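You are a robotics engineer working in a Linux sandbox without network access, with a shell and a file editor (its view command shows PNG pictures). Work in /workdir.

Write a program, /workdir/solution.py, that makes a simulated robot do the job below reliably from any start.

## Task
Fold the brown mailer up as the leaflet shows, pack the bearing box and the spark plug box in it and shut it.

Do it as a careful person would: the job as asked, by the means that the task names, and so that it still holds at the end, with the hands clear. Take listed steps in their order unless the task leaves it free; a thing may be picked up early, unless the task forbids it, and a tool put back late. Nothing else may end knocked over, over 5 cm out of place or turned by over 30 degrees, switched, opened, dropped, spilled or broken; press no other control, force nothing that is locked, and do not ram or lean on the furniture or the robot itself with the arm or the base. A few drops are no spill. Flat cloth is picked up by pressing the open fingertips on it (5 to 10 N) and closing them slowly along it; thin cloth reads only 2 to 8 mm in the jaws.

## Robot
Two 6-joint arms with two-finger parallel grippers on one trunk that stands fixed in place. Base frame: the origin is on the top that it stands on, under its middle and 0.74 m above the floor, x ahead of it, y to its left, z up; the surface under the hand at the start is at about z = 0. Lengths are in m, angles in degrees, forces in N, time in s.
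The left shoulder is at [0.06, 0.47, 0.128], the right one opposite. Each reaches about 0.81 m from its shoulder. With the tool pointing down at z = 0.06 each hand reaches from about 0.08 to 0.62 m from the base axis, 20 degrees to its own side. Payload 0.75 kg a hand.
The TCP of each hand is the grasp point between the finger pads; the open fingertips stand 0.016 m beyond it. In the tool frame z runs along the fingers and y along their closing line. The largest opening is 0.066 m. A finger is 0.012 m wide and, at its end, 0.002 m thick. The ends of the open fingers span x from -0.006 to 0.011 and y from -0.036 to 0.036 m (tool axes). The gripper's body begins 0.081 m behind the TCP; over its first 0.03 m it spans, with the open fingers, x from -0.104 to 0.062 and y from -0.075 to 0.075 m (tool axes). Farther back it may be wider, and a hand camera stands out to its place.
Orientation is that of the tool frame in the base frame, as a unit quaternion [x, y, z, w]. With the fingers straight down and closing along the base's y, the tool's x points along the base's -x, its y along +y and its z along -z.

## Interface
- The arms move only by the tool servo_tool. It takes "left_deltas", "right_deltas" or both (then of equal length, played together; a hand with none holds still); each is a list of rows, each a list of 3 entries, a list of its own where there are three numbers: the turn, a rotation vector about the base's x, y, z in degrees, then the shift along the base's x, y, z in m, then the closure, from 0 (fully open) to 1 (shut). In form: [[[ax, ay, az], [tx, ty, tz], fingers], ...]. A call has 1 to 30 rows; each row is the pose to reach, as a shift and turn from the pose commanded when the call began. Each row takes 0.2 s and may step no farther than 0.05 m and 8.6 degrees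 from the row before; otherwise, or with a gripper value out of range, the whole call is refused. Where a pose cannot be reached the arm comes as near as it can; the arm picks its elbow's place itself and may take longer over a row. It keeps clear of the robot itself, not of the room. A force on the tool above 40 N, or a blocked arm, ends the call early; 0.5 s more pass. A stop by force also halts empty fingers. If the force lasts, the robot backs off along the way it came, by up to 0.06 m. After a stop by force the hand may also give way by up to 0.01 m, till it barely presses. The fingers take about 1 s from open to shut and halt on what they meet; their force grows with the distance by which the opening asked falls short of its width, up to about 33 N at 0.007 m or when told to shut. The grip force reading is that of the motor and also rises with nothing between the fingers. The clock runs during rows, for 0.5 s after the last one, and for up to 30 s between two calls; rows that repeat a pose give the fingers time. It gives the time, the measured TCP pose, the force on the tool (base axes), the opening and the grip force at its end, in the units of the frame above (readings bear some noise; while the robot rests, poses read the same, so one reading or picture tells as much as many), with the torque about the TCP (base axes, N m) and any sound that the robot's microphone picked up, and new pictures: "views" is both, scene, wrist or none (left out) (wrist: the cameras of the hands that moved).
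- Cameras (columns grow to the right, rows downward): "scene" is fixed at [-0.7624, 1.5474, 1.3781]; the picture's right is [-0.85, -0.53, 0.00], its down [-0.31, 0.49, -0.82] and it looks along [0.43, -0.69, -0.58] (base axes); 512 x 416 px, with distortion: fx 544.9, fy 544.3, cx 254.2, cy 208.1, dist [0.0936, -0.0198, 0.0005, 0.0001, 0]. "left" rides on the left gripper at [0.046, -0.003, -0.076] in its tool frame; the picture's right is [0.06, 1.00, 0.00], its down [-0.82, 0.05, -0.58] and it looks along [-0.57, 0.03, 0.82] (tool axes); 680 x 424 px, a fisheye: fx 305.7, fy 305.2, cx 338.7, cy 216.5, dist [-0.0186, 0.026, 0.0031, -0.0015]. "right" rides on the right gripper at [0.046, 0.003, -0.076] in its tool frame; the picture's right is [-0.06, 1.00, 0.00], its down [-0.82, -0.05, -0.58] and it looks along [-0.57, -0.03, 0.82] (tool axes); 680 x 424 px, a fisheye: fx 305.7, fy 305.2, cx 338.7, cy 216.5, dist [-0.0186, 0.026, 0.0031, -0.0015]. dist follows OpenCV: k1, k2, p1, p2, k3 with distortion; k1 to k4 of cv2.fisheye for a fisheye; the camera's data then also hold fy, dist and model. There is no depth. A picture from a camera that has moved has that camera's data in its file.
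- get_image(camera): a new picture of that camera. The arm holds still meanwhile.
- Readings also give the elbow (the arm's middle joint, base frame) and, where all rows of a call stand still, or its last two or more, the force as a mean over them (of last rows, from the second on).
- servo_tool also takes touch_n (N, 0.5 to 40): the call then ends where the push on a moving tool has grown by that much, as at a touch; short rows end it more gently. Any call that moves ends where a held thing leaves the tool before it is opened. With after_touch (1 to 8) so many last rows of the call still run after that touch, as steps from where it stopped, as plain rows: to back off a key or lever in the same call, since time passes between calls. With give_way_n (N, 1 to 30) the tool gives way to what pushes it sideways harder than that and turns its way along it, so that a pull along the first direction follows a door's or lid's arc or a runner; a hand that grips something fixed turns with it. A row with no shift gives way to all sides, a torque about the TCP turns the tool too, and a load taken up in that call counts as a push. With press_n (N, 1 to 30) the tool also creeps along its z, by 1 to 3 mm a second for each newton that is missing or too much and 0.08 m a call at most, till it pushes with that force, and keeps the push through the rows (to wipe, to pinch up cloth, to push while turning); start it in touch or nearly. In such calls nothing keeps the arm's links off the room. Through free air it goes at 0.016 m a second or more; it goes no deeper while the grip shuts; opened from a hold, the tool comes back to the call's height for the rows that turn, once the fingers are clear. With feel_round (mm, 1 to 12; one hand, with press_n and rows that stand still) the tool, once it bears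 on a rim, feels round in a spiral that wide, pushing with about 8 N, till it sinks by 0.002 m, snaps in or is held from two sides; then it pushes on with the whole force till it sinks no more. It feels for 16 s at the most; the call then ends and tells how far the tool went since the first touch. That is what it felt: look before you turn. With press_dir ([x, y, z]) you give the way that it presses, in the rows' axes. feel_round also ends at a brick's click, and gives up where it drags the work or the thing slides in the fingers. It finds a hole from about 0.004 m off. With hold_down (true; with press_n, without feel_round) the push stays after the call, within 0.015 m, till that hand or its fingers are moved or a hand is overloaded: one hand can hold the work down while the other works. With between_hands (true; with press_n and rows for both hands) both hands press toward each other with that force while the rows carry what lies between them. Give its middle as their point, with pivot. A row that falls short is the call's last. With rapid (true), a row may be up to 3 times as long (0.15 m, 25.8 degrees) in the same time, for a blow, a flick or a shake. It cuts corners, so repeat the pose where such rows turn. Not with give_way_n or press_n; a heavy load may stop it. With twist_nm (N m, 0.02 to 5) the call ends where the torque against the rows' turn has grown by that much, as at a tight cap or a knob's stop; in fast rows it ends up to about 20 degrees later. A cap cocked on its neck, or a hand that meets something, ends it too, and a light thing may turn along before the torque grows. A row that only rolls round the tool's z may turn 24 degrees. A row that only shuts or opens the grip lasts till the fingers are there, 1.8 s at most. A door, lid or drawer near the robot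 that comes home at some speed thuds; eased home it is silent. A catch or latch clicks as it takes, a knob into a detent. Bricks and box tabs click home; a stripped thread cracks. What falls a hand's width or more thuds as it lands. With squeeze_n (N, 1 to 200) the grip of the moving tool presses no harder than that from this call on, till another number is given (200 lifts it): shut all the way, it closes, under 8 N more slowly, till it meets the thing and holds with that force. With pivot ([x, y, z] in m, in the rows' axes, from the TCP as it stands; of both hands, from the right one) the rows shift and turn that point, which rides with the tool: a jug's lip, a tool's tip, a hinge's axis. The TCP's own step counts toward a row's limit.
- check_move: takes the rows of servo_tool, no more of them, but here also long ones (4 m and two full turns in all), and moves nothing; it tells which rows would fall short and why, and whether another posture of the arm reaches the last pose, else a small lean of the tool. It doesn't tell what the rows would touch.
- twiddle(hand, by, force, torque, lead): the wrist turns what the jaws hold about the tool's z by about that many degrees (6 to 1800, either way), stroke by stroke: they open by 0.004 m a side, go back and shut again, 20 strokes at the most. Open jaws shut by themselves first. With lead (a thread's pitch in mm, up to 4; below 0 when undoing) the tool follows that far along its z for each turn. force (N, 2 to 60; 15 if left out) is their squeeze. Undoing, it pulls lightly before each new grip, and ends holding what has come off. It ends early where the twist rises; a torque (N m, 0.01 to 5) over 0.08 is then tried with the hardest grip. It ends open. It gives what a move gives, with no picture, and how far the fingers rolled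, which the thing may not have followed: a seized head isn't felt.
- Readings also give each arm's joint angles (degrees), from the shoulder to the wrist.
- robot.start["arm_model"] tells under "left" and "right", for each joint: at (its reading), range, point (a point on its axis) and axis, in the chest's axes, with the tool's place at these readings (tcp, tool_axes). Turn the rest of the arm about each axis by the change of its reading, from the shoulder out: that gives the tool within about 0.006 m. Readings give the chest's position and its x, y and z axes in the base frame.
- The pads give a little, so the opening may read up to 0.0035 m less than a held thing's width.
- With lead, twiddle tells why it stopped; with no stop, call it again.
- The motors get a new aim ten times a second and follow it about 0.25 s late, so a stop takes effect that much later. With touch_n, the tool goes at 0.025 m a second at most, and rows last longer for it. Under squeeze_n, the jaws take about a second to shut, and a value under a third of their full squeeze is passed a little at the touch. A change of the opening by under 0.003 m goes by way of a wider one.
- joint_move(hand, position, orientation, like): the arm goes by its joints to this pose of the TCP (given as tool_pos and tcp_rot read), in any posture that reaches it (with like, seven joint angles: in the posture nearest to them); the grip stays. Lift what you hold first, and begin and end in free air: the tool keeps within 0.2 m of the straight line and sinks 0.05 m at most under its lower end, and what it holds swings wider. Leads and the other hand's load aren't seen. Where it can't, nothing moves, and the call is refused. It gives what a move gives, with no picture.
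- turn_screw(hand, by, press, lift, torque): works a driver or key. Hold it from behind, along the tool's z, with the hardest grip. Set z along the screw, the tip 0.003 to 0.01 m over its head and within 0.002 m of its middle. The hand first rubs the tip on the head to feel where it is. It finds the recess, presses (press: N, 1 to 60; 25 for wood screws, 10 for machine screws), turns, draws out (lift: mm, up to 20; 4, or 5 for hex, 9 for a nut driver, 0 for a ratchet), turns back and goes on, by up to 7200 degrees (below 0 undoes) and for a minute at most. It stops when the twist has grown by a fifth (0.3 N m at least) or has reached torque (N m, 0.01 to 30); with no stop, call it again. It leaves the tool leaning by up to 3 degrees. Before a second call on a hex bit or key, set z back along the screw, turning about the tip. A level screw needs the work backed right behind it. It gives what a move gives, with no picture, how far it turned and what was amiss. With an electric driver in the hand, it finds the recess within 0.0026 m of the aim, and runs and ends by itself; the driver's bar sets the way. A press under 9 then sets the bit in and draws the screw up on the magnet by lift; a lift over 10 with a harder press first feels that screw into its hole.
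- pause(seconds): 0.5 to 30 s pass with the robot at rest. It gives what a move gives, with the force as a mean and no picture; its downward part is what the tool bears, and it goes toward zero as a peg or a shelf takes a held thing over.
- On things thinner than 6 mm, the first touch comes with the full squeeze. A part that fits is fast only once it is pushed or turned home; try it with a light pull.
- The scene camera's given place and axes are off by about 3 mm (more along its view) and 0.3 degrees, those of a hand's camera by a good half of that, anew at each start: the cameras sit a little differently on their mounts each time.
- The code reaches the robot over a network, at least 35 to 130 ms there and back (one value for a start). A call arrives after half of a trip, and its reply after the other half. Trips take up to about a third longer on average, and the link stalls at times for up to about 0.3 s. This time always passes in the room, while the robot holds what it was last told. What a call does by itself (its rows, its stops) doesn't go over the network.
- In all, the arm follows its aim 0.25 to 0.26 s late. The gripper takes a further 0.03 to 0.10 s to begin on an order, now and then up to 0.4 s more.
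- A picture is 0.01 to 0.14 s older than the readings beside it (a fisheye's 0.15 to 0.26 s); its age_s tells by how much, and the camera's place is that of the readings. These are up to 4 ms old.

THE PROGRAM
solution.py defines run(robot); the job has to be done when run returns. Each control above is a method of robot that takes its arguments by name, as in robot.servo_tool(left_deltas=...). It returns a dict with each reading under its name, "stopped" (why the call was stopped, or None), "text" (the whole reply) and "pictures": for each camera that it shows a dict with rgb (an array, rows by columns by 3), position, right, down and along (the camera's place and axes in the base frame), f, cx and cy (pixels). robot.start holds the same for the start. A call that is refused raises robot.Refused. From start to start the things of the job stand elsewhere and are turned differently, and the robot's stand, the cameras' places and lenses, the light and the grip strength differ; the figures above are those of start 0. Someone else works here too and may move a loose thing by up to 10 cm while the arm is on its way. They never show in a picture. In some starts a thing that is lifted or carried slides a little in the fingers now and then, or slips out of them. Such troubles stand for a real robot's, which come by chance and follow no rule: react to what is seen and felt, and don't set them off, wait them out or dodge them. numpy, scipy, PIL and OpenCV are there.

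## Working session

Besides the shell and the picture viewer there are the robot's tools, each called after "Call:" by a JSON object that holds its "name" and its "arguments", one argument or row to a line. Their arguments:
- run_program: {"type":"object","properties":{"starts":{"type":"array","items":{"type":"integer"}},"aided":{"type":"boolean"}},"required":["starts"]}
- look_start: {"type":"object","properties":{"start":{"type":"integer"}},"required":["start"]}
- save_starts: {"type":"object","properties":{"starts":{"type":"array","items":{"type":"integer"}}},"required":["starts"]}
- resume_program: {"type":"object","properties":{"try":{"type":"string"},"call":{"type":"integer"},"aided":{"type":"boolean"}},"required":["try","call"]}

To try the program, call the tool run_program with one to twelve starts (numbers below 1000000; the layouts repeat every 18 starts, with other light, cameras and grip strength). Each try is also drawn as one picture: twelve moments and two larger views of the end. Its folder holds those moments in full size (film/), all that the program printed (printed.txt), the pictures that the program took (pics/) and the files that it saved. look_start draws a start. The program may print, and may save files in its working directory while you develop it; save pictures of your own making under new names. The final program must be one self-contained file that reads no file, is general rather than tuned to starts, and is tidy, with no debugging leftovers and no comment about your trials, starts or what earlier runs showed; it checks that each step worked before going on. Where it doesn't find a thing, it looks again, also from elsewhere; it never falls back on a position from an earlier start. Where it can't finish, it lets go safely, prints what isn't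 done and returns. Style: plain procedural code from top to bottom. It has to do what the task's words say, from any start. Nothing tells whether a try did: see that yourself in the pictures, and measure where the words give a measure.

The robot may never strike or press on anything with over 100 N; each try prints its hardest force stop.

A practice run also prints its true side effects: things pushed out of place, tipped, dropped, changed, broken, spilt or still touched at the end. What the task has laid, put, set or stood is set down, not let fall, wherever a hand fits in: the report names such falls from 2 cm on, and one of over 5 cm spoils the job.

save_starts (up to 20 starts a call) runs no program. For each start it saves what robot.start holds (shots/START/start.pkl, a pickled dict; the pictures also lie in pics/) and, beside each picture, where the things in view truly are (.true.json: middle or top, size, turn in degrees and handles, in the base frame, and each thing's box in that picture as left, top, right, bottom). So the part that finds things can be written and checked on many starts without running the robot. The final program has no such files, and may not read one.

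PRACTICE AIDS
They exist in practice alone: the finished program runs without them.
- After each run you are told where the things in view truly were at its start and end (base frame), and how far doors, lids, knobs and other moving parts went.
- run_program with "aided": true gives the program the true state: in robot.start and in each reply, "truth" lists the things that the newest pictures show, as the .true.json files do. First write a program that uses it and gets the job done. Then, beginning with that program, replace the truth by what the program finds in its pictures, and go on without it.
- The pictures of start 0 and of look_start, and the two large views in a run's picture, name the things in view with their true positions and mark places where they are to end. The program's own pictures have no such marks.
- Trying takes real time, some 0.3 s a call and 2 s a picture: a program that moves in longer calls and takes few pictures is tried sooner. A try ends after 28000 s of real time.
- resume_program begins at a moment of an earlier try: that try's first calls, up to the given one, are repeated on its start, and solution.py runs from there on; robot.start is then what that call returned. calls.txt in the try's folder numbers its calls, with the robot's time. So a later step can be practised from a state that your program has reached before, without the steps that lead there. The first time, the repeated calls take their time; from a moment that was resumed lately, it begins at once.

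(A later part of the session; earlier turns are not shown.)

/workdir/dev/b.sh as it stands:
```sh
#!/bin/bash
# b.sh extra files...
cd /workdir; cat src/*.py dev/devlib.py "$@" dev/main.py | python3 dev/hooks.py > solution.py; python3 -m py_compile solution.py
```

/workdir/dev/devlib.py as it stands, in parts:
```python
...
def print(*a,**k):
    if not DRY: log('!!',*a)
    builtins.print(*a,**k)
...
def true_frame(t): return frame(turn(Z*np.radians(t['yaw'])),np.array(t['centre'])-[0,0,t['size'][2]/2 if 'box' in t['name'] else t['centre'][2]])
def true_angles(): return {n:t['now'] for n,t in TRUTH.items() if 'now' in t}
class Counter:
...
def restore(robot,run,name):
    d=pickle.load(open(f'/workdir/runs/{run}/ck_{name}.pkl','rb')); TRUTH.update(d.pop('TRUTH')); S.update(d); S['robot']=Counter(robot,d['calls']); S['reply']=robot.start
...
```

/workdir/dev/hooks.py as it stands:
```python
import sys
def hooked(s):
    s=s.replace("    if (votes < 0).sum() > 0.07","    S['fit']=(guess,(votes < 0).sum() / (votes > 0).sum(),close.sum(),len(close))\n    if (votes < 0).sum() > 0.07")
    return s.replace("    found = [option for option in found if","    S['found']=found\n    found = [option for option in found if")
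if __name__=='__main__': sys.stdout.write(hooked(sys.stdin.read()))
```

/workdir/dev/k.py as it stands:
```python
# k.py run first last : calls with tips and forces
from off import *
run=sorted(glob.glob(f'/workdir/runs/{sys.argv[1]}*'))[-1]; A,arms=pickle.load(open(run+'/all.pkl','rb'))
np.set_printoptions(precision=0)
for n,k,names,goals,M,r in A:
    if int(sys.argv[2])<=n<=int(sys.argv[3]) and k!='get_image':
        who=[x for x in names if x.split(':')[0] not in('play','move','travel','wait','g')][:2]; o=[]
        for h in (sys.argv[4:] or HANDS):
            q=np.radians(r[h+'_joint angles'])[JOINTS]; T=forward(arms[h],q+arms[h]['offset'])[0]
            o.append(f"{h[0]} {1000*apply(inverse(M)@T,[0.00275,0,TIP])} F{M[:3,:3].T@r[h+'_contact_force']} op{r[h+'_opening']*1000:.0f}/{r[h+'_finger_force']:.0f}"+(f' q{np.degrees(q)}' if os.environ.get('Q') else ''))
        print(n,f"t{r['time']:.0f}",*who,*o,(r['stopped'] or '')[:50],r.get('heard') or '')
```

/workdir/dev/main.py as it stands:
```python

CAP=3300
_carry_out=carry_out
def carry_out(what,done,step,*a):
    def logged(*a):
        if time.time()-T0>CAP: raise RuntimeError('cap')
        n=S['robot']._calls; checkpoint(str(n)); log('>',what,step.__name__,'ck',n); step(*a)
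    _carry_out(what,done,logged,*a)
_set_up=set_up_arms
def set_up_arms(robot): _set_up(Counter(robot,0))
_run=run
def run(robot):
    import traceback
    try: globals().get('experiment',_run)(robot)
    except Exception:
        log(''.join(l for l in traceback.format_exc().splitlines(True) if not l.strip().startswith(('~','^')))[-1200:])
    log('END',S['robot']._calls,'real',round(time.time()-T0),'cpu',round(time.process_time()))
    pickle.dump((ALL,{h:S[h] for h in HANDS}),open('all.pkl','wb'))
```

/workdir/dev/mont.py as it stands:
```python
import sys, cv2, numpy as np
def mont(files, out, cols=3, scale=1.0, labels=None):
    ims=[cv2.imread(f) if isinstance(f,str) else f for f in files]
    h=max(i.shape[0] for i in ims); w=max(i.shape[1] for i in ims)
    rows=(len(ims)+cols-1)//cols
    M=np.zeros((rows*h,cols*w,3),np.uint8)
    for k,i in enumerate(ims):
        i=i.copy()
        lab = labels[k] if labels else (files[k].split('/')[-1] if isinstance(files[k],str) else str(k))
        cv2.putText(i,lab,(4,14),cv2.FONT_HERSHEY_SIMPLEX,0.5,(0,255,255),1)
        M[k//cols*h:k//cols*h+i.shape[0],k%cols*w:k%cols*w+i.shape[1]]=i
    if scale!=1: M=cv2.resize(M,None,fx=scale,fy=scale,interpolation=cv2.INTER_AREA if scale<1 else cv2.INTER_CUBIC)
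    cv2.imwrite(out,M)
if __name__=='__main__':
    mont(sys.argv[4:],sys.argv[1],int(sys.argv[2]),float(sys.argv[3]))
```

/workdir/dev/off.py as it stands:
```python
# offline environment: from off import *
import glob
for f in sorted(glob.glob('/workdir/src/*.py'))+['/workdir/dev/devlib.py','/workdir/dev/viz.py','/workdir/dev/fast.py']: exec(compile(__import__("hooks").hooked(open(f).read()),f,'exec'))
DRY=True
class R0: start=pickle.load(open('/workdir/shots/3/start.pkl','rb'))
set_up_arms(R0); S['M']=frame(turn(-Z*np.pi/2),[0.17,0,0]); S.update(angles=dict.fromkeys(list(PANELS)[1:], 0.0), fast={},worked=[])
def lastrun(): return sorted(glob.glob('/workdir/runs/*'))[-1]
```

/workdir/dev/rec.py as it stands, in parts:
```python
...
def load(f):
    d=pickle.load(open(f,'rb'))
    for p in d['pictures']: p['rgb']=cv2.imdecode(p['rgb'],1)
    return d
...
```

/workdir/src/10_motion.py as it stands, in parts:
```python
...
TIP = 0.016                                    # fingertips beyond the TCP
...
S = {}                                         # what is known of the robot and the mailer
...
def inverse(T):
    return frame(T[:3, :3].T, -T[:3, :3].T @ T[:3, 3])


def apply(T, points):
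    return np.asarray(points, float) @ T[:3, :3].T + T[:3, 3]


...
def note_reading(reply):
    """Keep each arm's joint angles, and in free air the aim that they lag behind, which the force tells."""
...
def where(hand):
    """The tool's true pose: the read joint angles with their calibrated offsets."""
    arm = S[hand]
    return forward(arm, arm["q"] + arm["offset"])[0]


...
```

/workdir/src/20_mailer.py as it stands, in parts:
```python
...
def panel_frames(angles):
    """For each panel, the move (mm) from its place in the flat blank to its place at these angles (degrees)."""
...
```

View /workdir/view/m.png

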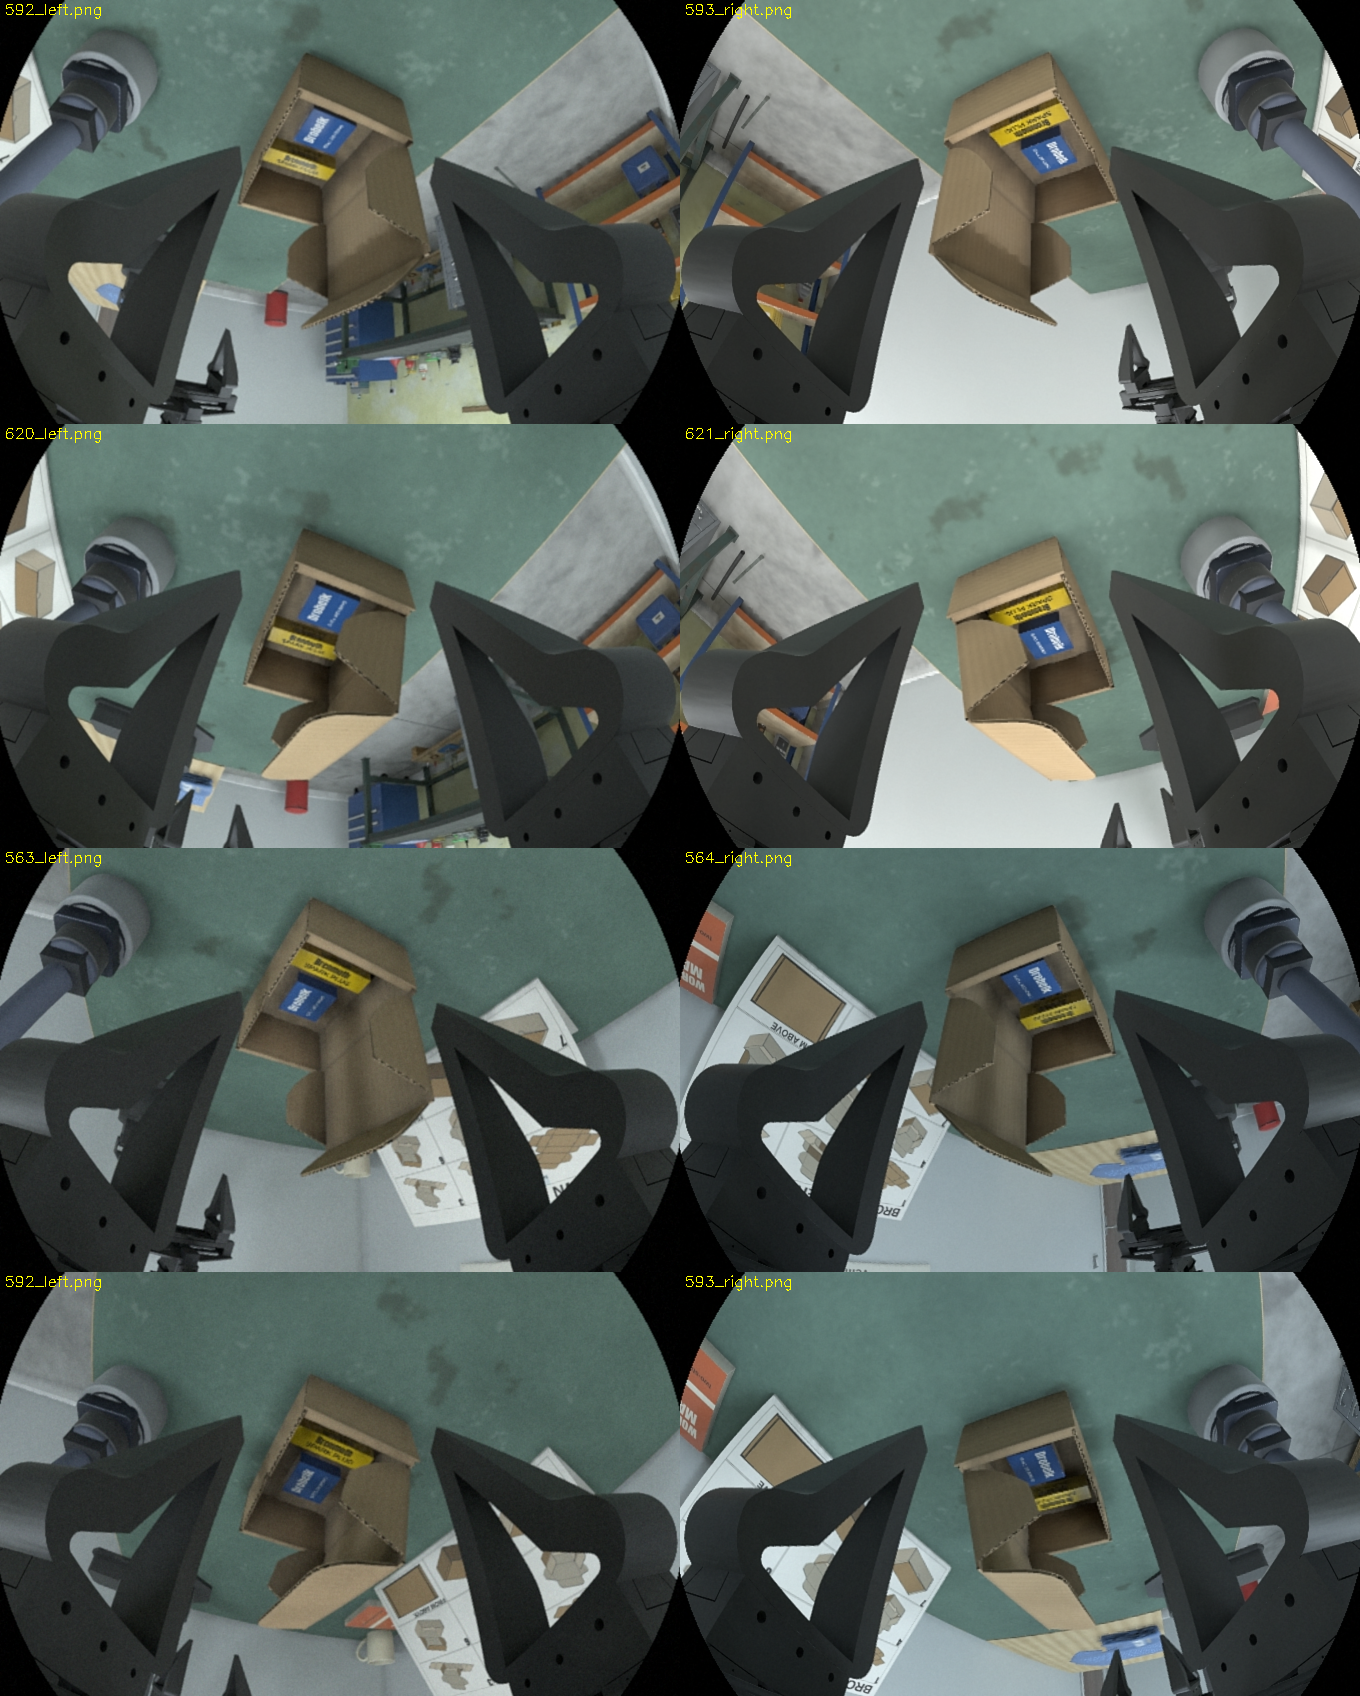

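```bash
cd /workdir && cat > dev/t70.py <<'E'
from off import *
import collections
cnt=collections.Counter(); n=0
for run in sorted(glob.glob('/workdir/runs/0[6-9]*')):
    if not os.path.exists(run+'/all.pkl'): continue
    A,arms=pickle.load(open(run+'/all.pkl','rb'))
    n+=any('shut_lid' in ' '.join(x[2]) for x in A)
    for c,k,names,goals,M,r in A:
        if r.get('stopped'):
            who=[x for x in names if x.split(':')[0] not in('play','move','travel','wait','g')][0].split(':')[0]
            kind='left' if 'left the tool' in r['stopped'] else 'other'
            cnt[who,kind]+=1
            if who=='shut_lid': print(run[-12:],c,names[:4],r['stopped'][:70],r['left_opening'])
print(n,cnt)
E
cd dev && OMP_NUM_THREADS=1 python3 t70.py; cd ..; dev/b.sh dev/aided.py && echo built
```

```text
builtTraceback (most recent call last):
  File "/workdir/dev/t70.py", line 8, in <module>
    for c,k,names,goals,M,r in A:
        ^^^^^^^^^^^^^^^^^^^
ValueError: not enough values to unpack (expected 6, got 4)
```

Call:
{"name": "run_program", "arguments": {
  "starts": [2031,5022],
  "aided": true
}}

```text
start 2031: the program ran to its end; ended at 1449 s after 556 calls; force stops 0; side effects: none; picture: runs/096_start2031/film.png
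truly, at the start (base frame, m): brown mailer middle [0.22, 0.018, 0.002], turned 106.0 degrees; bearing box middle [0.118, 0.352, 0.009], turned -128.0 degrees; brown mailer inside top [0.216, 0.017, 0.003], turned 106.0 degrees; spark plug box middle [0.094, -0.311, 0.011], turned -117.0 degrees; brown mailer right front ear middle [0.272, 0.153, 0.002], turned to -0.0 degrees (shut 90.0, open 0.0); brown mailer left front ear middle [0.335, -0.068, 0.002], turned to -0.0 degrees (shut 90.0, open 0.0); brown mailer left wall top middle [0.264, -0.135, 0.002], turned to 0.0 degrees (shut 90.0, open 0.0); brown mailer left outer wall middle [0.254, -0.102, 0.002], turned to -0.0 degrees (shut 90.0, open 0.0); brown mailer left inner wall middle [0.273, -0.168, 0.002], turned to 0.0 degrees (shut 90.0, open 0.0); brown mailer front wall middle [0.304, 0.042, 0.002], turned to 0.0 degrees (shut 90.0, open 0.0); brown mailer right outer wall middle [0.186, 0.139, 0.002], turned to -0.0 degrees (shut 90.0, open 0.0); brown mailer right wall top middle [0.176, 0.172, 0.002], turned to 0.0 degrees (shut 90.0, open 0.0); brown mailer left back ear middle [0.168, -0.116, 0.002], turned to 0.0 degrees (shut 90.0, open 0.0); brown mailer right inner wall middle [0.167, 0.205, 0.002], turned to 0.0 degrees (shut 90.0, open 0.0); brown mailer back wall middle [0.135, -0.006, 0.002], turned to -0.0 degrees (shut 90.0, open 0.0); brown mailer right back ear middle [0.105, 0.105, 0.002], turned to 0.0 degrees (shut 90.0, open 0.0)
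truly, at the end (base frame, m): brown mailer left wall top middle [0.247, 0.096, 0.065], turned to 79.7 degrees (shut 90.0, open 0.0); brown mailer right wall top middle [0.247, -0.084, 0.065], turned to 84.4 degrees (shut 90.0, open 0.0); brown mailer left outer wall middle [0.247, 0.099, 0.033], turned to 89.6 degrees (shut 90.0, open 0.0); brown mailer left lid wing middle [0.248, 0.086, 0.039], turned to 94.0 degrees (shut 90.0, open 0.0); brown mailer left inner wall middle [0.247, 0.092, 0.035], turned to 99.5 degrees (shut 90.0, open 0.0); brown mailer right outer wall middle [0.247, -0.088, 0.033], turned to 89.6 degrees (shut 90.0, open 0.0); brown mailer right lid wing middle [0.248, -0.075, 0.039], turned to 92.5 degrees (shut 90.0, open 0.0); brown mailer right inner wall middle [0.247, -0.081, 0.034], turned to 95.0 degrees (shut 90.0, open 0.0); brown mailer lid middle [0.247, 0.006, 0.062], turned to 91.2 degrees (shut 90.0, open 0.0); brown mailer front wall middle [0.19, 0.006, 0.033], turned to 89.1 degrees (shut 90.0, open 0.0); brown mailer tuck flap middle [0.193, 0.006, 0.032], turned to 88.4 degrees (shut 90.0, open 0.0); brown mailer back wall middle [0.303, 0.006, 0.033], turned to 91.2 degrees (shut 90.0, open 0.0); mailer leaflet middle [-0.23, 0.062, 0.133], turned 96.0 degrees
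truly, parts that move: brown mailer right front ear turns from 90 (shut) to 0 (open) degrees: -0 at the start, -27.4 to 154.2 on the way, 89.5 at the end; brown mailer left front ear turns from 90 (shut) to 0 (open) degrees: -0 at the start, -27.4 to 152.6 on the way, 89.5 at the end; brown mailer left wall top turns from 90 (shut) to 0 (open) degrees: 0 at the start, -0.7 to 97.7 on the way, 79.7 at the end; brown mailer left outer wall turns from 90 (shut) to 0 (open) degrees: -0 at the start, -0.1 to 90.5 on the way, 89.6 at the end; brown mailer left inner wall turns from 90 (shut) to 0 (open) degrees: 0 at the start, 0 to 109.8 on the way, 99.5 at the end; brown mailer front wall turns from 90 (shut) to 0 (open) degrees: 0 at the start, 0 to 146.3 on the way, 89.1 at the end; brown mailer right outer wall turns from 90 (shut) to 0 (open) degrees: -0 at the start, -0.1 to 90.5 on the way, 89.6 at the end; brown mailer right wall top turns from 90 (shut) to 0 (open) degrees: 0 at the start, -0.4 to 98.2 on the way, 84.4 at the end
The mailer is folded, packed and shut.

start 5022: the program ran to its end; ended at 1438 s after 555 calls; force stops 0; side effects: none; picture: runs/096_start5022/film.png
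truly, at the start (base frame, m): brown mailer middle [0.187, 0.042, 0.002], turned -97.0 degrees; bearing box middle [0.244, -0.221, 0.009], turned 7.0 degrees; brown mailer inside top [0.191, 0.041, 0.003], turned -97.0 degrees; spark plug box middle [0.025, 0.25, 0.011], turned 33.0 degrees; brown mailer right lid wing middle [0.348, -0.084, 0.002], turned to 0.0 degrees (shut 90.0, open 0.0); brown mailer right back ear middle [0.259, -0.083, 0.002], turned to 0.0 degrees (shut 90.0, open 0.0); brown mailer lid middle [0.361, 0.021, 0.002], turned to -0.0 degrees (shut 90.0, open 0.0); brown mailer back wall middle [0.275, 0.031, 0.002], turned to -0.0 degrees (shut 90.0, open 0.0); brown mailer tuck flap middle [0.443, 0.011, 0.002], turned to -0.0 degrees (shut 90.0, open 0.0); mailer leaflet middle [0.574, -0.048, 0.133], turned -93.0 degrees; brown mailer right outer wall middle [0.172, -0.082, 0.002], turned to -0.0 degrees (shut 90.0, open 0.0); brown mailer right wall top middle [0.168, -0.117, 0.002], turned to 0.0 degrees (shut 90.0, open 0.0); brown mailer right inner wall middle [0.164, -0.151, 0.002], turned to 0.0 degrees (shut 90.0, open 0.0); brown mailer left back ear middle [0.287, 0.145, 0.002], turned to 0.0 degrees (shut 90.0, open 0.0); brown mailer left inner wall middle [0.211, 0.234, 0.002], turned to 0.0 degrees (shut 90.0, open 0.0); brown mailer left wall top middle [0.207, 0.2, 0.002], turned to 0.0 degrees (shut 90.0, open 0.0)
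truly, at the end (base frame, m): brown mailer right wall top middle [0.249, -0.092, 0.065], turned to 82.1 degrees (shut 90.0, open 0.0); brown mailer left wall top middle [0.258, 0.088, 0.065], turned to 83.3 degrees (shut 90.0, open 0.0); brown mailer right outer wall middle [0.249, -0.096, 0.033], turned to 89.6 degrees (shut 90.0, open 0.0); brown mailer right lid wing middle [0.251, -0.083, 0.039], turned to 93.6 degrees (shut 90.0, open 0.0); brown mailer left outer wall middle [0.258, 0.091, 0.033], turned to 89.6 degrees (shut 90.0, open 0.0); brown mailer right inner wall middle [0.249, -0.089, 0.034], turned to 97.2 degrees (shut 90.0, open 0.0); brown mailer left lid wing middle [0.259, 0.078, 0.039], turned to 93.8 degrees (shut 90.0, open 0.0); brown mailer left inner wall middle [0.258, 0.084, 0.034], turned to 96.0 degrees (shut 90.0, open 0.0); brown mailer lid middle [0.254, -0.002, 0.062], turned to 91.7 degrees (shut 90.0, open 0.0); brown mailer front wall middle [0.197, 0.001, 0.033], turned to 89.1 degrees (shut 90.0, open 0.0); brown mailer tuck flap middle [0.2, 0.0, 0.032], turned to 87.8 degrees (shut 90.0, open 0.0); brown mailer back wall middle [0.31, -0.005, 0.033], turned to 90.6 degrees (shut 90.0, open 0.0); mailer leaflet middle [0.574, -0.048, 0.133], turned -93.0 degrees
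truly, parts that move: brown mailer right lid wing turns from 90 (shut) to 0 (open) degrees: 0 at the start, 0 to 160.9 on the way, 93.6 at the end; brown mailer right back ear turns from 90 (shut) to 0 (open) degrees: 0 at the start, -19.7 to 147.4 on the way, 89.5 at the end; brown mailer lid turns from 90 (shut) to 0 (open) degrees: -0 at the start, -12.5 to 91.8 on the way, 91.7 at the end; brown mailer back wall turns from 90 (shut) to 0 (open) degrees: -0 at the start, -0 to 144.9 on the way, 90.6 at the end; brown mailer tuck flap turns from 90 (shut) to 0 (open) degrees: -0 at the start, -0.8 to 117.2 on the way, 87.8 at the end; brown mailer right outer wall turns from 90 (shut) to 0 (open) degrees: -0 at the start, -0.2 to 90.5 on the way, 89.6 at the end; brown mailer right wall top turns from 90 (shut) to 0 (open) degrees: 0 at the start, -0.3 to 97.4 on the way, 82.1 at the end; brown mailer right inner wall turns from 90 (shut) to 0 (open) degrees: 0 at the start, 0 to 109.1 on the way, 97.2 at the end
move the spark plug box aside: stopped in row 6 (left hand): the force on the tool changed by as much as was asked; the commanded pose now lies on the row's line, as far along as the tool got
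The mailer is folded, packed and shut.
```

```bash
cd /workdir; sed -i 's/    for c,k,names,goals,M,r in A:/    if not A or len(A[0])!=6: continue\n    for c,k,names,goals,M,r in A:/' dev/t70.py && cd dev && OMP_NUM_THREADS=1 python3 t70.py; cd ..; tail -n 5 runs/096_start2031/log.txt | cut -c1-200;  tail -n 5 runs/096_start5022/log.txt | cut -c1-200; cd dev; python3 k.py 096_start2031 533 556; python3 k.py 096_start5022 533 556 | cut -c1-150
```

```text
/080_start38 625 ['play:227', 'move:261', 'move:1783', 'shut_lid:1645'] stopped in row 1 (left hand): the held thing left the tool; the comman 0.056
30 Counter({('pinch_side', 'left'): 141, ('go', 'other'): 22, ('roll_side', 'other'): 13, ('bend_wing', 'left'): 10, ('experiment', 'other'): 7, ('lift_edge', 'other'): 6, ('prise_up', 'other'): 5, ('hold_down', 'other'): 5, ('take_up_again', 'other'): 5, ('carry', 'left'): 4, ('take_up_again', 'left'): 3, ('flatten_wing', 'left'): 3, ('slide_blank', 'other'): 2, ('press_tabs_home', 'other'): 2, ('close_on', 'other'): 2, ('turn_flap', 'left'): 2, ('carry', 'other'): 1, ('pick_up', 'other'): 1, ('start_back_wall', 'other'): 1, ('shut_lid', 'left'): 1, ('fold_ear', 'other'): 1, ('hold_wall', 'other'): 1, ('raise_front_wall', 'other'): 1, ('lock_side', 'left'): 1})
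> fold the tuck flap bend_tuck ck 515
  bend_tuck n=532 t=1392 (254,5,-90) e(-0,7,-0.1) [2% 328/337] lid=2? tf=50
  shut_lid n=556 t=1449 (253,6,-90) e(0,6,-0.0) [3% 318/320] bw=92? lid=88/91 tf=107?
!! The mailer is folded, packed and shut.
END 556 real 1862 cpu 34
> fold the tuck flap bend_tuck ck 513
  bend_tuck n=532 t=1381 (252,2,-92) e(-5,-2,0.8) [2% 330/349] tf=49
  shut_lid n=555 t=1437 (252,2,-92) e(-4,-1,0.8) [2% 318/324] bw=91? lid=89? tf=107? llw=102/94
!! The mailer is folded, packed and shut.
END 555 real 1821 cpu 34
533 t1397 hold_down:1027 hold_rim:1677 l [-158.  -66.  203.] F[ 1. -0. -3.] op66/0 r [163.  -9. 140.] F[ 2. -4. -2.] op60/0  
534 t1399 hold_down:1028 hold_rim:1677 l [-158.  -66.  203.] F[ 1.  0. -2.] op66/0 r [99. -7. 75.] F[ 2. -1. -2.] op60/0  
535 t1400 settle:303 hold_down:1029 l [-158.  -66.  203.] F[ 1. -0. -2.] op66/0 r [98. -7. 76.] F[-2.  1.  1.] op60/0  
536 t1401 settle:303 hold_down:1029 l [-157.  -66.  204.] F[ 1.  0. -2.] op66/0 r [98. -9. 75.] F[ 2. -2. -1.] op60/0  
537 t1404 hold_down:1030 hold_rim:1677 l [-158.  -66.  203.] F[ 1.  0. -1.] op66/0 r [93. -9. 67.] F[ 2. -3. 19.] op60/1  
538 t1410 shut_lid:1736 close_up:1784 l [ 19.  72. 240.] F[7. 6. 7.] op56/0 r [93. -9. 67.] F[ 3. -3. 19.] op60/0  
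539 t1411 shut_lid:1737 close_up:1784 l [ 21.  73. 199.] F[17. 14.  6.] op56/0 r [93. -9. 67.] F[ 3. -2. 20.] op60/0  
540 t1412 settle:303 shut_lid:1738 l [ 21.  74. 200.] F[ 3.  2. -2.] op56/0 r [93. -9. 67.] F[ 3. -2. 19.] op60/0  
541 t1414 settle:303 shut_lid:1738 l [ 20.  73. 201.] F[17. 14.  8.] op56/0 r [93. -9. 67.] F[ 2. -2. 19.] op60/0  
542 t1418 shut_lid:1739 close_up:1784 l [ 19.  28. 161.] F[ 0. -1. -0.] op56/1 r [93. -8. 67.] F[ 2. -1. 19.] op60/0  
543 t1420 shut_lid:1741 close_up:1784 l [ 19.  29. 145.] F[6. 3. 6.] op56/1 r [93. -8. 67.] F[ 2. -1. 19.] op60/0  
544 t1422 shut_lid:1741 close_up:1784 l [ 18.  12. 126.] F[ 2. -1.  1.] op56/1 r [93. -8. 67.] F[ 3. -2. 19.] op60/0  
545 t1424 shut_lid:1741 close_up:1784 l [ 18.  -2. 111.] F[-1. -1.  0.] op56/2 r [93. -8. 67.] F[ 1. -1. 19.] op60/0  
546 t1426 shut_lid:1741 close_up:1784 l [ 18. -11.  94.] F[8. 2. 3.] op56/2 r [93. -8. 67.] F[ 2. -1. 20.] op60/0  
547 t1428 shut_lid:1741 close_up:1784 l [ 18. -18.  80.] F[-1.  0.  1.] op56/2 r [93. -8. 67.] F[ 2. -2. 20.] op60/0  
548 t1432 shut_lid:1742 close_up:1784 l [ 15. -36.  65.] F[-7. -4. 13.] op65/0 r [93. -8. 67.] F[ 2. -1. 20.] op60/0  
549 t1436 shut_lid:1743 close_up:1784 l [ 15. -35.  66.] F[-6. -3. 12.] op62/1 r [93. -8. 67.] F[ 2. -0. 20.] op60/0  
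550 t1438 shut_lid:1744 close_up:1784 l [ 18. -36.  68.] F[6. 3. 1.] op62/0 r [93. -8. 67.] F[ 2. -1. 20.] op60/0  
551 t1440 shut_lid:1745 close_up:1784 l [-17. -35. 145.] F[9. 5. 1.] op62/0 r [93. -8. 67.] F[ 2. -1. 19.] op60/0  
552 t1443 let_go:1043 shut_lid:1746 l [-18. -35. 145.] F[9. 5. 2.] op62/0 r [92. -8. 74.] F[-4.  5. -3.] op60/0  
553 t1445 let_go:1044 shut_lid:1746 l [-18. -35. 146.] F[8. 4. 2.] op62/0 r [162.  -9. 145.] F[-2.  0. -2.] op60/0  
554 t1449 take_pictures:870 look:883 l [-169.  -77.  188.] F[ 3.  2. -3.] op66/0 r [178. -73. 188.] F[-3.  1. -0.] op66/0  
533 t1386 hold_down:1027 hold_rim:1677 l [-158.  -70.  201.] F[4. 1. 1.] op66/0 r [161. -10. 140.] F[ 0.  0. -0.] op60/0  
534 t1388 hold_down:1028 hold_rim:1677 l [-158.  -70.  201.] F[3. 1. 2.] op66/0 r [99. -8. 79.] F[ 5. -1.  2.] op60/0  
535 t1390 settle:303 hold_down:1029 l [-158.  -70.  201.] F[4. 1. 1.] op66/0 r [99. -8. 78.] F[ 5. -2.  0.] op60/0  
536 t1393 hold_down:1030 hold_rim:1677 l [-158.  -70.  201.] F[3. 1. 2.] op66/0 r [92. -8. 67.] F[ 0.  0. 20.] op60/0  
537 t1398 shut_lid:1736 close_up:1784 l [ 20.  72. 240.] F[9. 8. 8.] op56/0 r [92. -8. 67.] F[ 1. -2. 22.] op60/0  
538 t1400 shut_lid:1737 close_up:1784 l [ 21.  72. 202.] F[-5. -6. -7.] op56/0 r [93. -8. 67.] F[ 2. -2. 19.] op60/0  
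539 t1401 settle:303 shut_lid:1738 l [ 22.  72. 205.] F[-7. -6. -8.] op56/0 r [93. -8. 67.] F[ 2. -1. 18.] op60/0  
540 t1402 settle:303 shut_lid:1738 l [ 21.  72. 206.] F[12. 10.  6.] op56/0 r [93. -8. 67.] F[ 1. -2. 19.] op60/0  
541 t1406 shut_lid:1739 close_up:1784 l [ 20.  27. 161.] F[7. 7. 7.] op56/1 r [93. -8. 67.] F[ 2. -1. 19.] op60/0  
542 t1408 shut_lid:1741 close_up:1784 l [ 19.  27. 141.] F[ 1. -2. -1.] op56/1 r [93. -8. 67.] F[ 0. -1. 19.] op60/0  
543 t1411 shut_lid:1741 close_up:1784 l [ 19.  11. 124.] F[7. 4. 4.] op56/1 r [93. -8. 67.] F[ 1. -2. 19.] op60/0  
544 t1413 shut_lid:1741 close_up:1784 l [ 18.  -1. 110.] F[3. 3. 1.] op56/1 r [93. -8. 67.] F[ 1. -1. 19.] op60/0  
545 t1415 shut_lid:1741 close_up:1784 l [ 18. -11.  93.] F[2. 0. 0.] op56/2 r [93. -8. 67.] F[ 1. -2. 19.] op60/0  
546 t1417 shut_lid:1741 close_up:1784 l [ 18. -18.  76.] F[3. 0. 0.] op56/2 r [93. -8. 67.] F[ 1. -1. 19.] op60/0  
547 t1421 shut_lid:1742 close_up:1784 l [ 16. -37.  65.] F[-7. -3. 14.] op62/0 r [93. -8. 67.] F[ 1. -1. 19.] op60/0  
548 t1424 shut_lid:1743 close_up:1784 l [ 15. -37.  65.] F[-7. -3. 13.] op62/0 r [93. -8. 67.] F[ 1. -2. 19.] op60/0  
549 t1426 shut_lid:1744 close_up:1784 l [ 20. -35.  71.] F[2. 1. 0.] op62/0 r [93. -8. 67.] F[ 1. -1. 18.] op60/0  
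550 t1429 shut_lid:1745 close_up:1784 l [-16. -35. 144.] F[ 5.  1. -2.] op62/0 r [93. -8. 67.] F[ 1. -1. 20.] op60/0  
551 t1431 let_go:1043 shut_lid:1746 l [-17. -35. 145.] F[ 2.  1. -2.] op62/0 r [91. -9. 72.] F[-1.  2. -2.] op60/0  
552 t1433 let_go:1044 shut_lid:1746 l [-17. -35. 145.] F[ 3.  2. -2.] op62/0 r [160.  -8. 147.] F[-4.  0. -3.] op60/0  
553 t1437 take_pictures:870 look:883 l [-171.  -81.  186.] F[ 1.  2. -2.] op66/0 r [179. -69. 185.] F[10. -2. -7.] op66/0  
```

```bash
cd /workdir/dev; python3 k.py 080_start38 616 640 | cut -c1-190; grep -n "take_up_again" -B1 -A3 ../runs/080_start38/solution.py | head -30
```

```text
617 t1478 shut_lid:1644 logged:1797 l [ 18.  16. 129.] F[6. 5. 4.] op56/3 r [94. -8. 66.] F[ 1.  1. 19.] op60/0  
619 t1480 shut_lid:1644 logged:1797 l [ 18.   4. 118.] F[7. 7. 7.] op56/2 r [94. -8. 66.] F[-0.  1. 18.] op60/0  
621 t1482 shut_lid:1644 logged:1797 l [ 18.  -8. 101.] F[4. 4. 5.] op56/2 r [94. -8. 66.] F[ 0.  1. 18.] op60/0  
623 t1484 shut_lid:1644 logged:1797 l [ 18. -15.  83.] F[-2.  1.  3.] op56/2 r [94. -8. 66.] F[ 1.  1. 18.] op60/0  
625 t1485 shut_lid:1645 logged:1797 l [ 18. -15.  83.] F[1. 0. 2.] op56/2 r [95. -8. 65.] F[ 2. -2. -1.] op60/1 stopped in row 1 (left hand): the held thing left  
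626 t1488 take_up_again:213 l [ 18. -15.  83.] F[ 1. -1.  2.] op56/1 r [95. -9. 65.] F[ 5. -0. 12.] op60/0  
627 t1491 shut_lid:1645 logged:1797 l [ 17. -36.  66.] F[-6. -3.  7.] op62/0 r [95. -8. 65.] F[ 5. -1. 13.] op60/0  
629 t1495 shut_lid:1646 logged:1797 l [ 17. -36.  66.] F[-5. -2.  7.] op62/0 r [94. -9. 65.] F[ 3. -0. 12.] op60/0  
630 t1497 shut_lid:1647 logged:1797 l [ 22. -34.  72.] F[11.  5.  0.] op62/0 r [94. -9. 65.] F[ 4. -0. 13.] op60/0  
632 t1499 shut_lid:1648 logged:1797 l [-16. -35. 145.] F[ 6.  2. -1.] op62/0 r [94. -9. 65.] F[ 4. -1. 13.] op60/0  
633 t1502 let_go:1011 shut_lid:1649 l [-16. -35. 146.] F[ 5.  1. -1.] op62/0 r [88. -7. 81.] F[-5.  4. -1.] op60/0  
634 t1504 let_go:1012 shut_lid:1649 l [-16. -35. 146.] F[ 4.  1. -1.] op62/0 r [161.  -8. 147.] F[ 0.  1. -4.] op60/0  
635 t1508 take_pictures:838 look:851 l [-168.  -76.  188.] F[4. 2. 1.] op66/0 r [178. -75. 189.] F[ 3. -0. -4.] op66/0  
205-
206:def take_up_again(moved):
207-    """A stop makes both arms slack. Start from where they are, and let a hand that held the work press again."""
208-    holds = {hand: (S[hand]["goal"], S[hand]["force"]) for hand in HANDS if hand not in moved and S[hand]["force"].any()}
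209-    for hand in HANDS:
--
228-        except S["robot"].Refused as refusal:
229:            take_up_again(paths)
230-            raise Failed(str(refusal))
231-        note_reading(reply)
232-        trouble = reply["stopped"] or next((f"{key}: {reply[key]}" for key in reply if "out of reach" in key), None)
233-        if trouble:
234:            take_up_again(paths)
235-            if "left the tool" not in trouble or carrying:
236-                raise Failed(trouble)
237-            row = min(part[0] + int(re.search(r"row (\d+)", trouble).group(1)), count - 1)
```

```bash
cd /workdir; cat > solution.py <<'E'
import numpy as np
def run(robot):
    r=robot.start
    print(r['stopped'])
    for k in ('left_tool_pos','left_contact_force','left_opening','left_finger_force','right_tool_pos','right_contact_force'): print(k,r[k])
    from PIL import Image
    for c in ('left','right','scene'):
        robot.get_image(camera=c)
E
```

```text
(no output)
```

Call:
{"name": "resume_program", "arguments": {
  "try": "095_start5022",
  "call": 522
}}

```text
start 5022: the program ran to its end; ended at 1370 s after 3 calls; force stops 0; side effects: mailer lid is still touched; mailer flap is still touched; mailer right side is still touched; picture: runs/097_start5022/film.png
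truly, at the start (base frame, m): brown mailer middle [0.187, 0.042, 0.002], turned -97.0 degrees; bearing box middle [0.244, -0.221, 0.009], turned 7.0 degrees; brown mailer inside top [0.191, 0.041, 0.003], turned -97.0 degrees; spark plug box middle [0.025, 0.25, 0.011], turned 33.0 degrees; brown mailer right lid wing middle [0.348, -0.084, 0.002], turned to 0.0 degrees (shut 90.0, open 0.0); brown mailer right back ear middle [0.259, -0.083, 0.002], turned to 0.0 degrees (shut 90.0, open 0.0); brown mailer lid middle [0.361, 0.021, 0.002], turned to -0.0 degrees (shut 90.0, open 0.0); brown mailer back wall middle [0.275, 0.031, 0.002], turned to -0.0 degrees (shut 90.0, open 0.0); brown mailer tuck flap middle [0.443, 0.011, 0.002], turned to -0.0 degrees (shut 90.0, open 0.0); mailer leaflet middle [0.574, -0.048, 0.133], turned -93.0 degrees; brown mailer right outer wall middle [0.172, -0.082, 0.002], turned to -0.0 degrees (shut 90.0, open 0.0); brown mailer right wall top middle [0.168, -0.117, 0.002], turned to 0.0 degrees (shut 90.0, open 0.0); brown mailer right inner wall middle [0.164, -0.151, 0.002], turned to 0.0 degrees (shut 90.0, open 0.0); brown mailer left back ear middle [0.287, 0.145, 0.002], turned to 0.0 degrees (shut 90.0, open 0.0); brown mailer left inner wall middle [0.211, 0.234, 0.002], turned to 0.0 degrees (shut 90.0, open 0.0); brown mailer left wall top middle [0.207, 0.2, 0.002], turned to 0.0 degrees (shut 90.0, open 0.0)
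truly, at the end (base frame, m): brown mailer middle [0.241, 0.006, 0.002], turned -89.0 degrees; bearing box middle [0.243, -0.017, 0.012], turned 91.0 degrees; brown mailer inside top [0.245, 0.006, 0.003], turned -89.0 degrees; spark plug box middle [0.238, 0.042, 0.014], turned 1.0 degrees; brown mailer right wall top middle [0.243, -0.084, 0.065], turned to 83.0 degrees (shut 90.0, open 0.0); brown mailer lid middle [0.264, 0.006, 0.109], turned to 34.6 degrees (shut 90.0, open 0.0); brown mailer right lid wing middle [0.247, -0.074, 0.096], turned to 94.8 degrees (shut 90.0, open 0.0); brown mailer tuck flap middle [0.219, 0.005, 0.129], turned to 116.1 degrees (shut 90.0, open 0.0); brown mailer right outer wall middle [0.244, -0.088, 0.033], turned to 90.2 degrees (shut 90.0, open 0.0); brown mailer right inner wall middle [0.243, -0.08, 0.034], turned to 96.3 degrees (shut 90.0, open 0.0); brown mailer front wall middle [0.185, 0.004, 0.033], turned to 90.7 degrees (shut 90.0, open 0.0); brown mailer back wall middle [0.297, 0.007, 0.033], turned to 91.2 degrees (shut 90.0, open 0.0); brown mailer left inner wall middle [0.239, 0.092, 0.034], turned to 95.9 degrees (shut 90.0, open 0.0); brown mailer left front ear middle [0.208, 0.095, 0.031], turned to 89.5 degrees (shut 90.0, open 0.0); mailer leaflet middle [0.574, -0.048, 0.133], turned -93.0 degrees
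truly, parts that move: brown mailer right lid wing turns from 90 (shut) to 0 (open) degrees: 0 at the start, 0 to 162.6 on the way, 94.8 at the end; brown mailer right back ear turns from 90 (shut) to 0 (open) degrees: 0 at the start, -20.6 to 151.5 on the way, 89.7 at the end; brown mailer lid turns from 90 (shut) to 0 (open) degrees: -0 at the start, -12.7 to 34.6 on the way, 34.6 at the end; brown mailer back wall turns from 90 (shut) to 0 (open) degrees: -0 at the start, -0 to 145.2 on the way, 91.2 at the end; brown mailer tuck flap turns from 90 (shut) to 0 (open) degrees: -0 at the start, -1.4 to 124.3 on the way, 116.1 at the end; brown mailer right outer wall turns from 90 (shut) to 0 (open) degrees: -0 at the start, -0.1 to 90.5 on the way, 90.2 at the end; brown mailer right wall top turns from 90 (shut) to 0 (open) degrees: 0 at the start, -0.4 to 98.3 on the way, 83 at the end; brown mailer right inner wall turns from 90 (shut) to 0 (open) degrees: 0 at the start, 0 to 109.9 on the way, 96.3 at the end
None
left_tool_pos [0.2342, -0.0125, 0.106]
left_contact_force [0.9, 5.5, 3.9]
left_opening 0.0566
left_finger_force 3.1
right_tool_pos [0.2376, -0.1004, 0.0744]
right_contact_force [0.3, -1.8, 11.5]
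```

```bash
cd /workdir; cat src/*.py > solution.py; ls runs/097_start5022/pics | grep png; python3 dev/mont.py view/m.png 2 1.0 $(ls runs/097_start5022/pics/*.png | tail -3)
```

```text
584_left.png
585_right.png
586_scene.png
```

View /workdir/view/m.png

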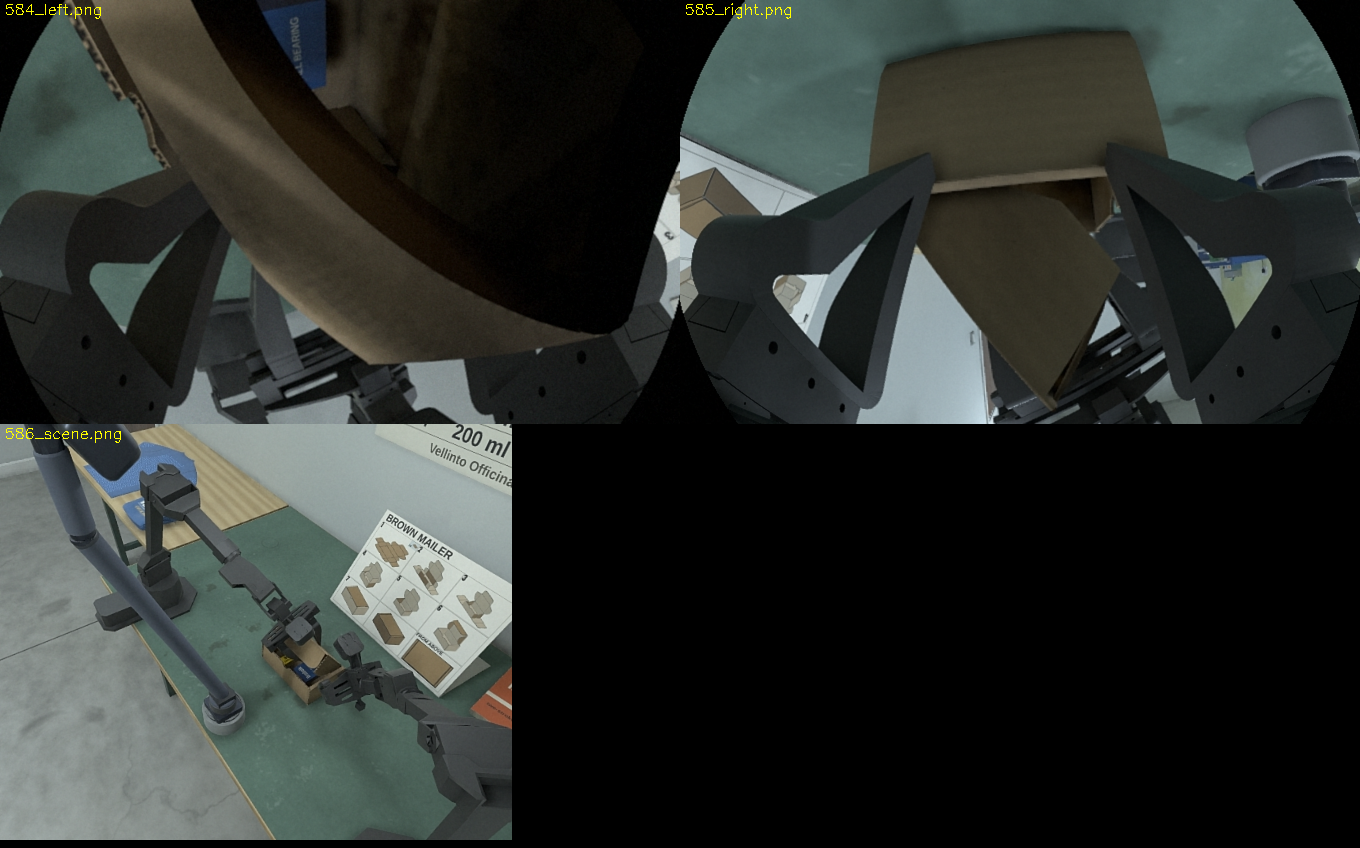

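```bash
cd /workdir; ls runs/096_start5022 | grep ck_ | tail -3; ls runs/096_start5022 | grep rec_ | tail -2;  cat > dev/peek_exp.py <<'E'
def experiment(robot):
    restore(robot,'096_start5022','513')
    S['left']['touching']=S['right']['touching']=True
    note_reading(robot.start)
    S['robot'].get_image(camera='right'); S['robot'].get_image(camera='left')
    M=true_frame(TRUTH['brown mailer']); A=true_angles(); print({k:A[k] for k in ('lid','tuck flap','back wall')})
    T=inverse(M)@where('left'); op=S['left']['opening']
    for s in (-1,1):
        print('finger',[ (1000*apply(T,[0.00275,s*op/2,TIP-b])).round() for b in (0,0.04,0.08)])
    F=panel_frames(A)
    print('crease',apply(F['lid'],[20,229.2,0]).round(),'tuck end',apply(F['tuck flap'],[20,285.8,0]).round(),'hinge',apply(F['lid'],[20,119.6,0]).round())
    print(T[:3,:3].round(2))
E
dev/b.sh dev/aided.py dev/peek_exp.py
```

```text
ck_51.pkl
ck_513.pkl
ck_75.pkl
rec_0532_039.pkl
rec_0555_040.pkl
```

Call:
{"name": "resume_program", "arguments": {
  "try": "095_start5022",
  "call": 522,
  "aided": true
}}

```text
start 5022: the program ran to its end; ended at 1369 s after 2 calls; force stops 0; side effects: mailer lid is still touched; mailer flap is still touched; mailer right side is still touched; picture: runs/098_start5022/film.png
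truly, at the start (base frame, m): brown mailer middle [0.187, 0.042, 0.002], turned -97.0 degrees; bearing box middle [0.244, -0.221, 0.009], turned 7.0 degrees; brown mailer inside top [0.191, 0.041, 0.003], turned -97.0 degrees; spark plug box middle [0.025, 0.25, 0.011], turned 33.0 degrees; brown mailer right lid wing middle [0.348, -0.084, 0.002], turned to 0.0 degrees (shut 90.0, open 0.0); brown mailer right back ear middle [0.259, -0.083, 0.002], turned to 0.0 degrees (shut 90.0, open 0.0); brown mailer lid middle [0.361, 0.021, 0.002], turned to -0.0 degrees (shut 90.0, open 0.0); brown mailer back wall middle [0.275, 0.031, 0.002], turned to -0.0 degrees (shut 90.0, open 0.0); brown mailer tuck flap middle [0.443, 0.011, 0.002], turned to -0.0 degrees (shut 90.0, open 0.0); mailer leaflet middle [0.574, -0.048, 0.133], turned -93.0 degrees; brown mailer right outer wall middle [0.172, -0.082, 0.002], turned to -0.0 degrees (shut 90.0, open 0.0); brown mailer right wall top middle [0.168, -0.117, 0.002], turned to 0.0 degrees (shut 90.0, open 0.0); brown mailer right inner wall middle [0.164, -0.151, 0.002], turned to 0.0 degrees (shut 90.0, open 0.0); brown mailer left back ear middle [0.287, 0.145, 0.002], turned to 0.0 degrees (shut 90.0, open 0.0); brown mailer left inner wall middle [0.211, 0.234, 0.002], turned to 0.0 degrees (shut 90.0, open 0.0); brown mailer left wall top middle [0.207, 0.2, 0.002], turned to 0.0 degrees (shut 90.0, open 0.0)
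truly, at the end (base frame, m): brown mailer middle [0.241, 0.006, 0.002], turned -89.0 degrees; bearing box middle [0.243, -0.017, 0.012], turned 91.0 degrees; brown mailer inside top [0.245, 0.006, 0.003], turned -89.0 degrees; spark plug box middle [0.238, 0.042, 0.014], turned 1.0 degrees; brown mailer right wall top middle [0.243, -0.084, 0.065], turned to 83.0 degrees (shut 90.0, open 0.0); brown mailer lid middle [0.264, 0.006, 0.109], turned to 34.6 degrees (shut 90.0, open 0.0); brown mailer right lid wing middle [0.247, -0.074, 0.096], turned to 94.8 degrees (shut 90.0, open 0.0); brown mailer tuck flap middle [0.219, 0.005, 0.129], turned to 116.1 degrees (shut 90.0, open 0.0); brown mailer right outer wall middle [0.244, -0.088, 0.033], turned to 90.2 degrees (shut 90.0, open 0.0); brown mailer right inner wall middle [0.243, -0.08, 0.034], turned to 96.3 degrees (shut 90.0, open 0.0); brown mailer front wall middle [0.185, 0.004, 0.033], turned to 90.7 degrees (shut 90.0, open 0.0); brown mailer back wall middle [0.297, 0.007, 0.033], turned to 91.2 degrees (shut 90.0, open 0.0); brown mailer left inner wall middle [0.239, 0.092, 0.034], turned to 95.9 degrees (shut 90.0, open 0.0); brown mailer left front ear middle [0.208, 0.095, 0.031], turned to 89.5 degrees (shut 90.0, open 0.0); mailer leaflet middle [0.574, -0.048, 0.133], turned -93.0 degrees
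truly, parts that move: brown mailer right lid wing turns from 90 (shut) to 0 (open) degrees: 0 at the start, 0 to 94.8 on the way, 94.8 at the end; brown mailer right back ear turns from 90 (shut) to 0 (open) degrees: 0 at the start, 0 to 0 on the way, 0 at the end; brown mailer lid turns from 90 (shut) to 0 (open) degrees: -0 at the start, -0 to 34.6 on the way, 34.6 at the end; brown mailer back wall turns from 90 (shut) to 0 (open) degrees: -0 at the start, -0 to 91.2 on the way, 91.2 at the end; brown mailer tuck flap turns from 90 (shut) to 0 (open) degrees: -0 at the start, -0 to 116.1 on the way, 116.1 at the end; brown mailer right outer wall turns from 90 (shut) to 0 (open) degrees: -0 at the start, -0 to 90.2 on the way, 90.2 at the end; brown mailer right wall top turns from 90 (shut) to 0 (open) degrees: 0 at the start, 0 to 83 on the way, 83 at the end; brown mailer right inner wall turns from 90 (shut) to 0 (open) degrees: 0 at the start, 0 to 96.3 on the way, 96.3 at the end
{'lid': 34.6, 'tuck flap': 116.1, 'back wall': 91.2}
finger [array([ 19., -23.,  78.]), array([  1., -38., 111.]), array([-17., -53., 143.])]
finger [array([ 20.,  28., 103.]), array([  2.,  13., 135.]), array([-16.,  -2., 168.])]
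crease [ 20.  -8. 154.] tuck end [ 20. -37. 104.] hinge [20. 56. 65.]
[[-0.89  0.03  0.45]
 [ 0.21  0.9   0.37]
 [-0.4   0.43 -0.81]]
```

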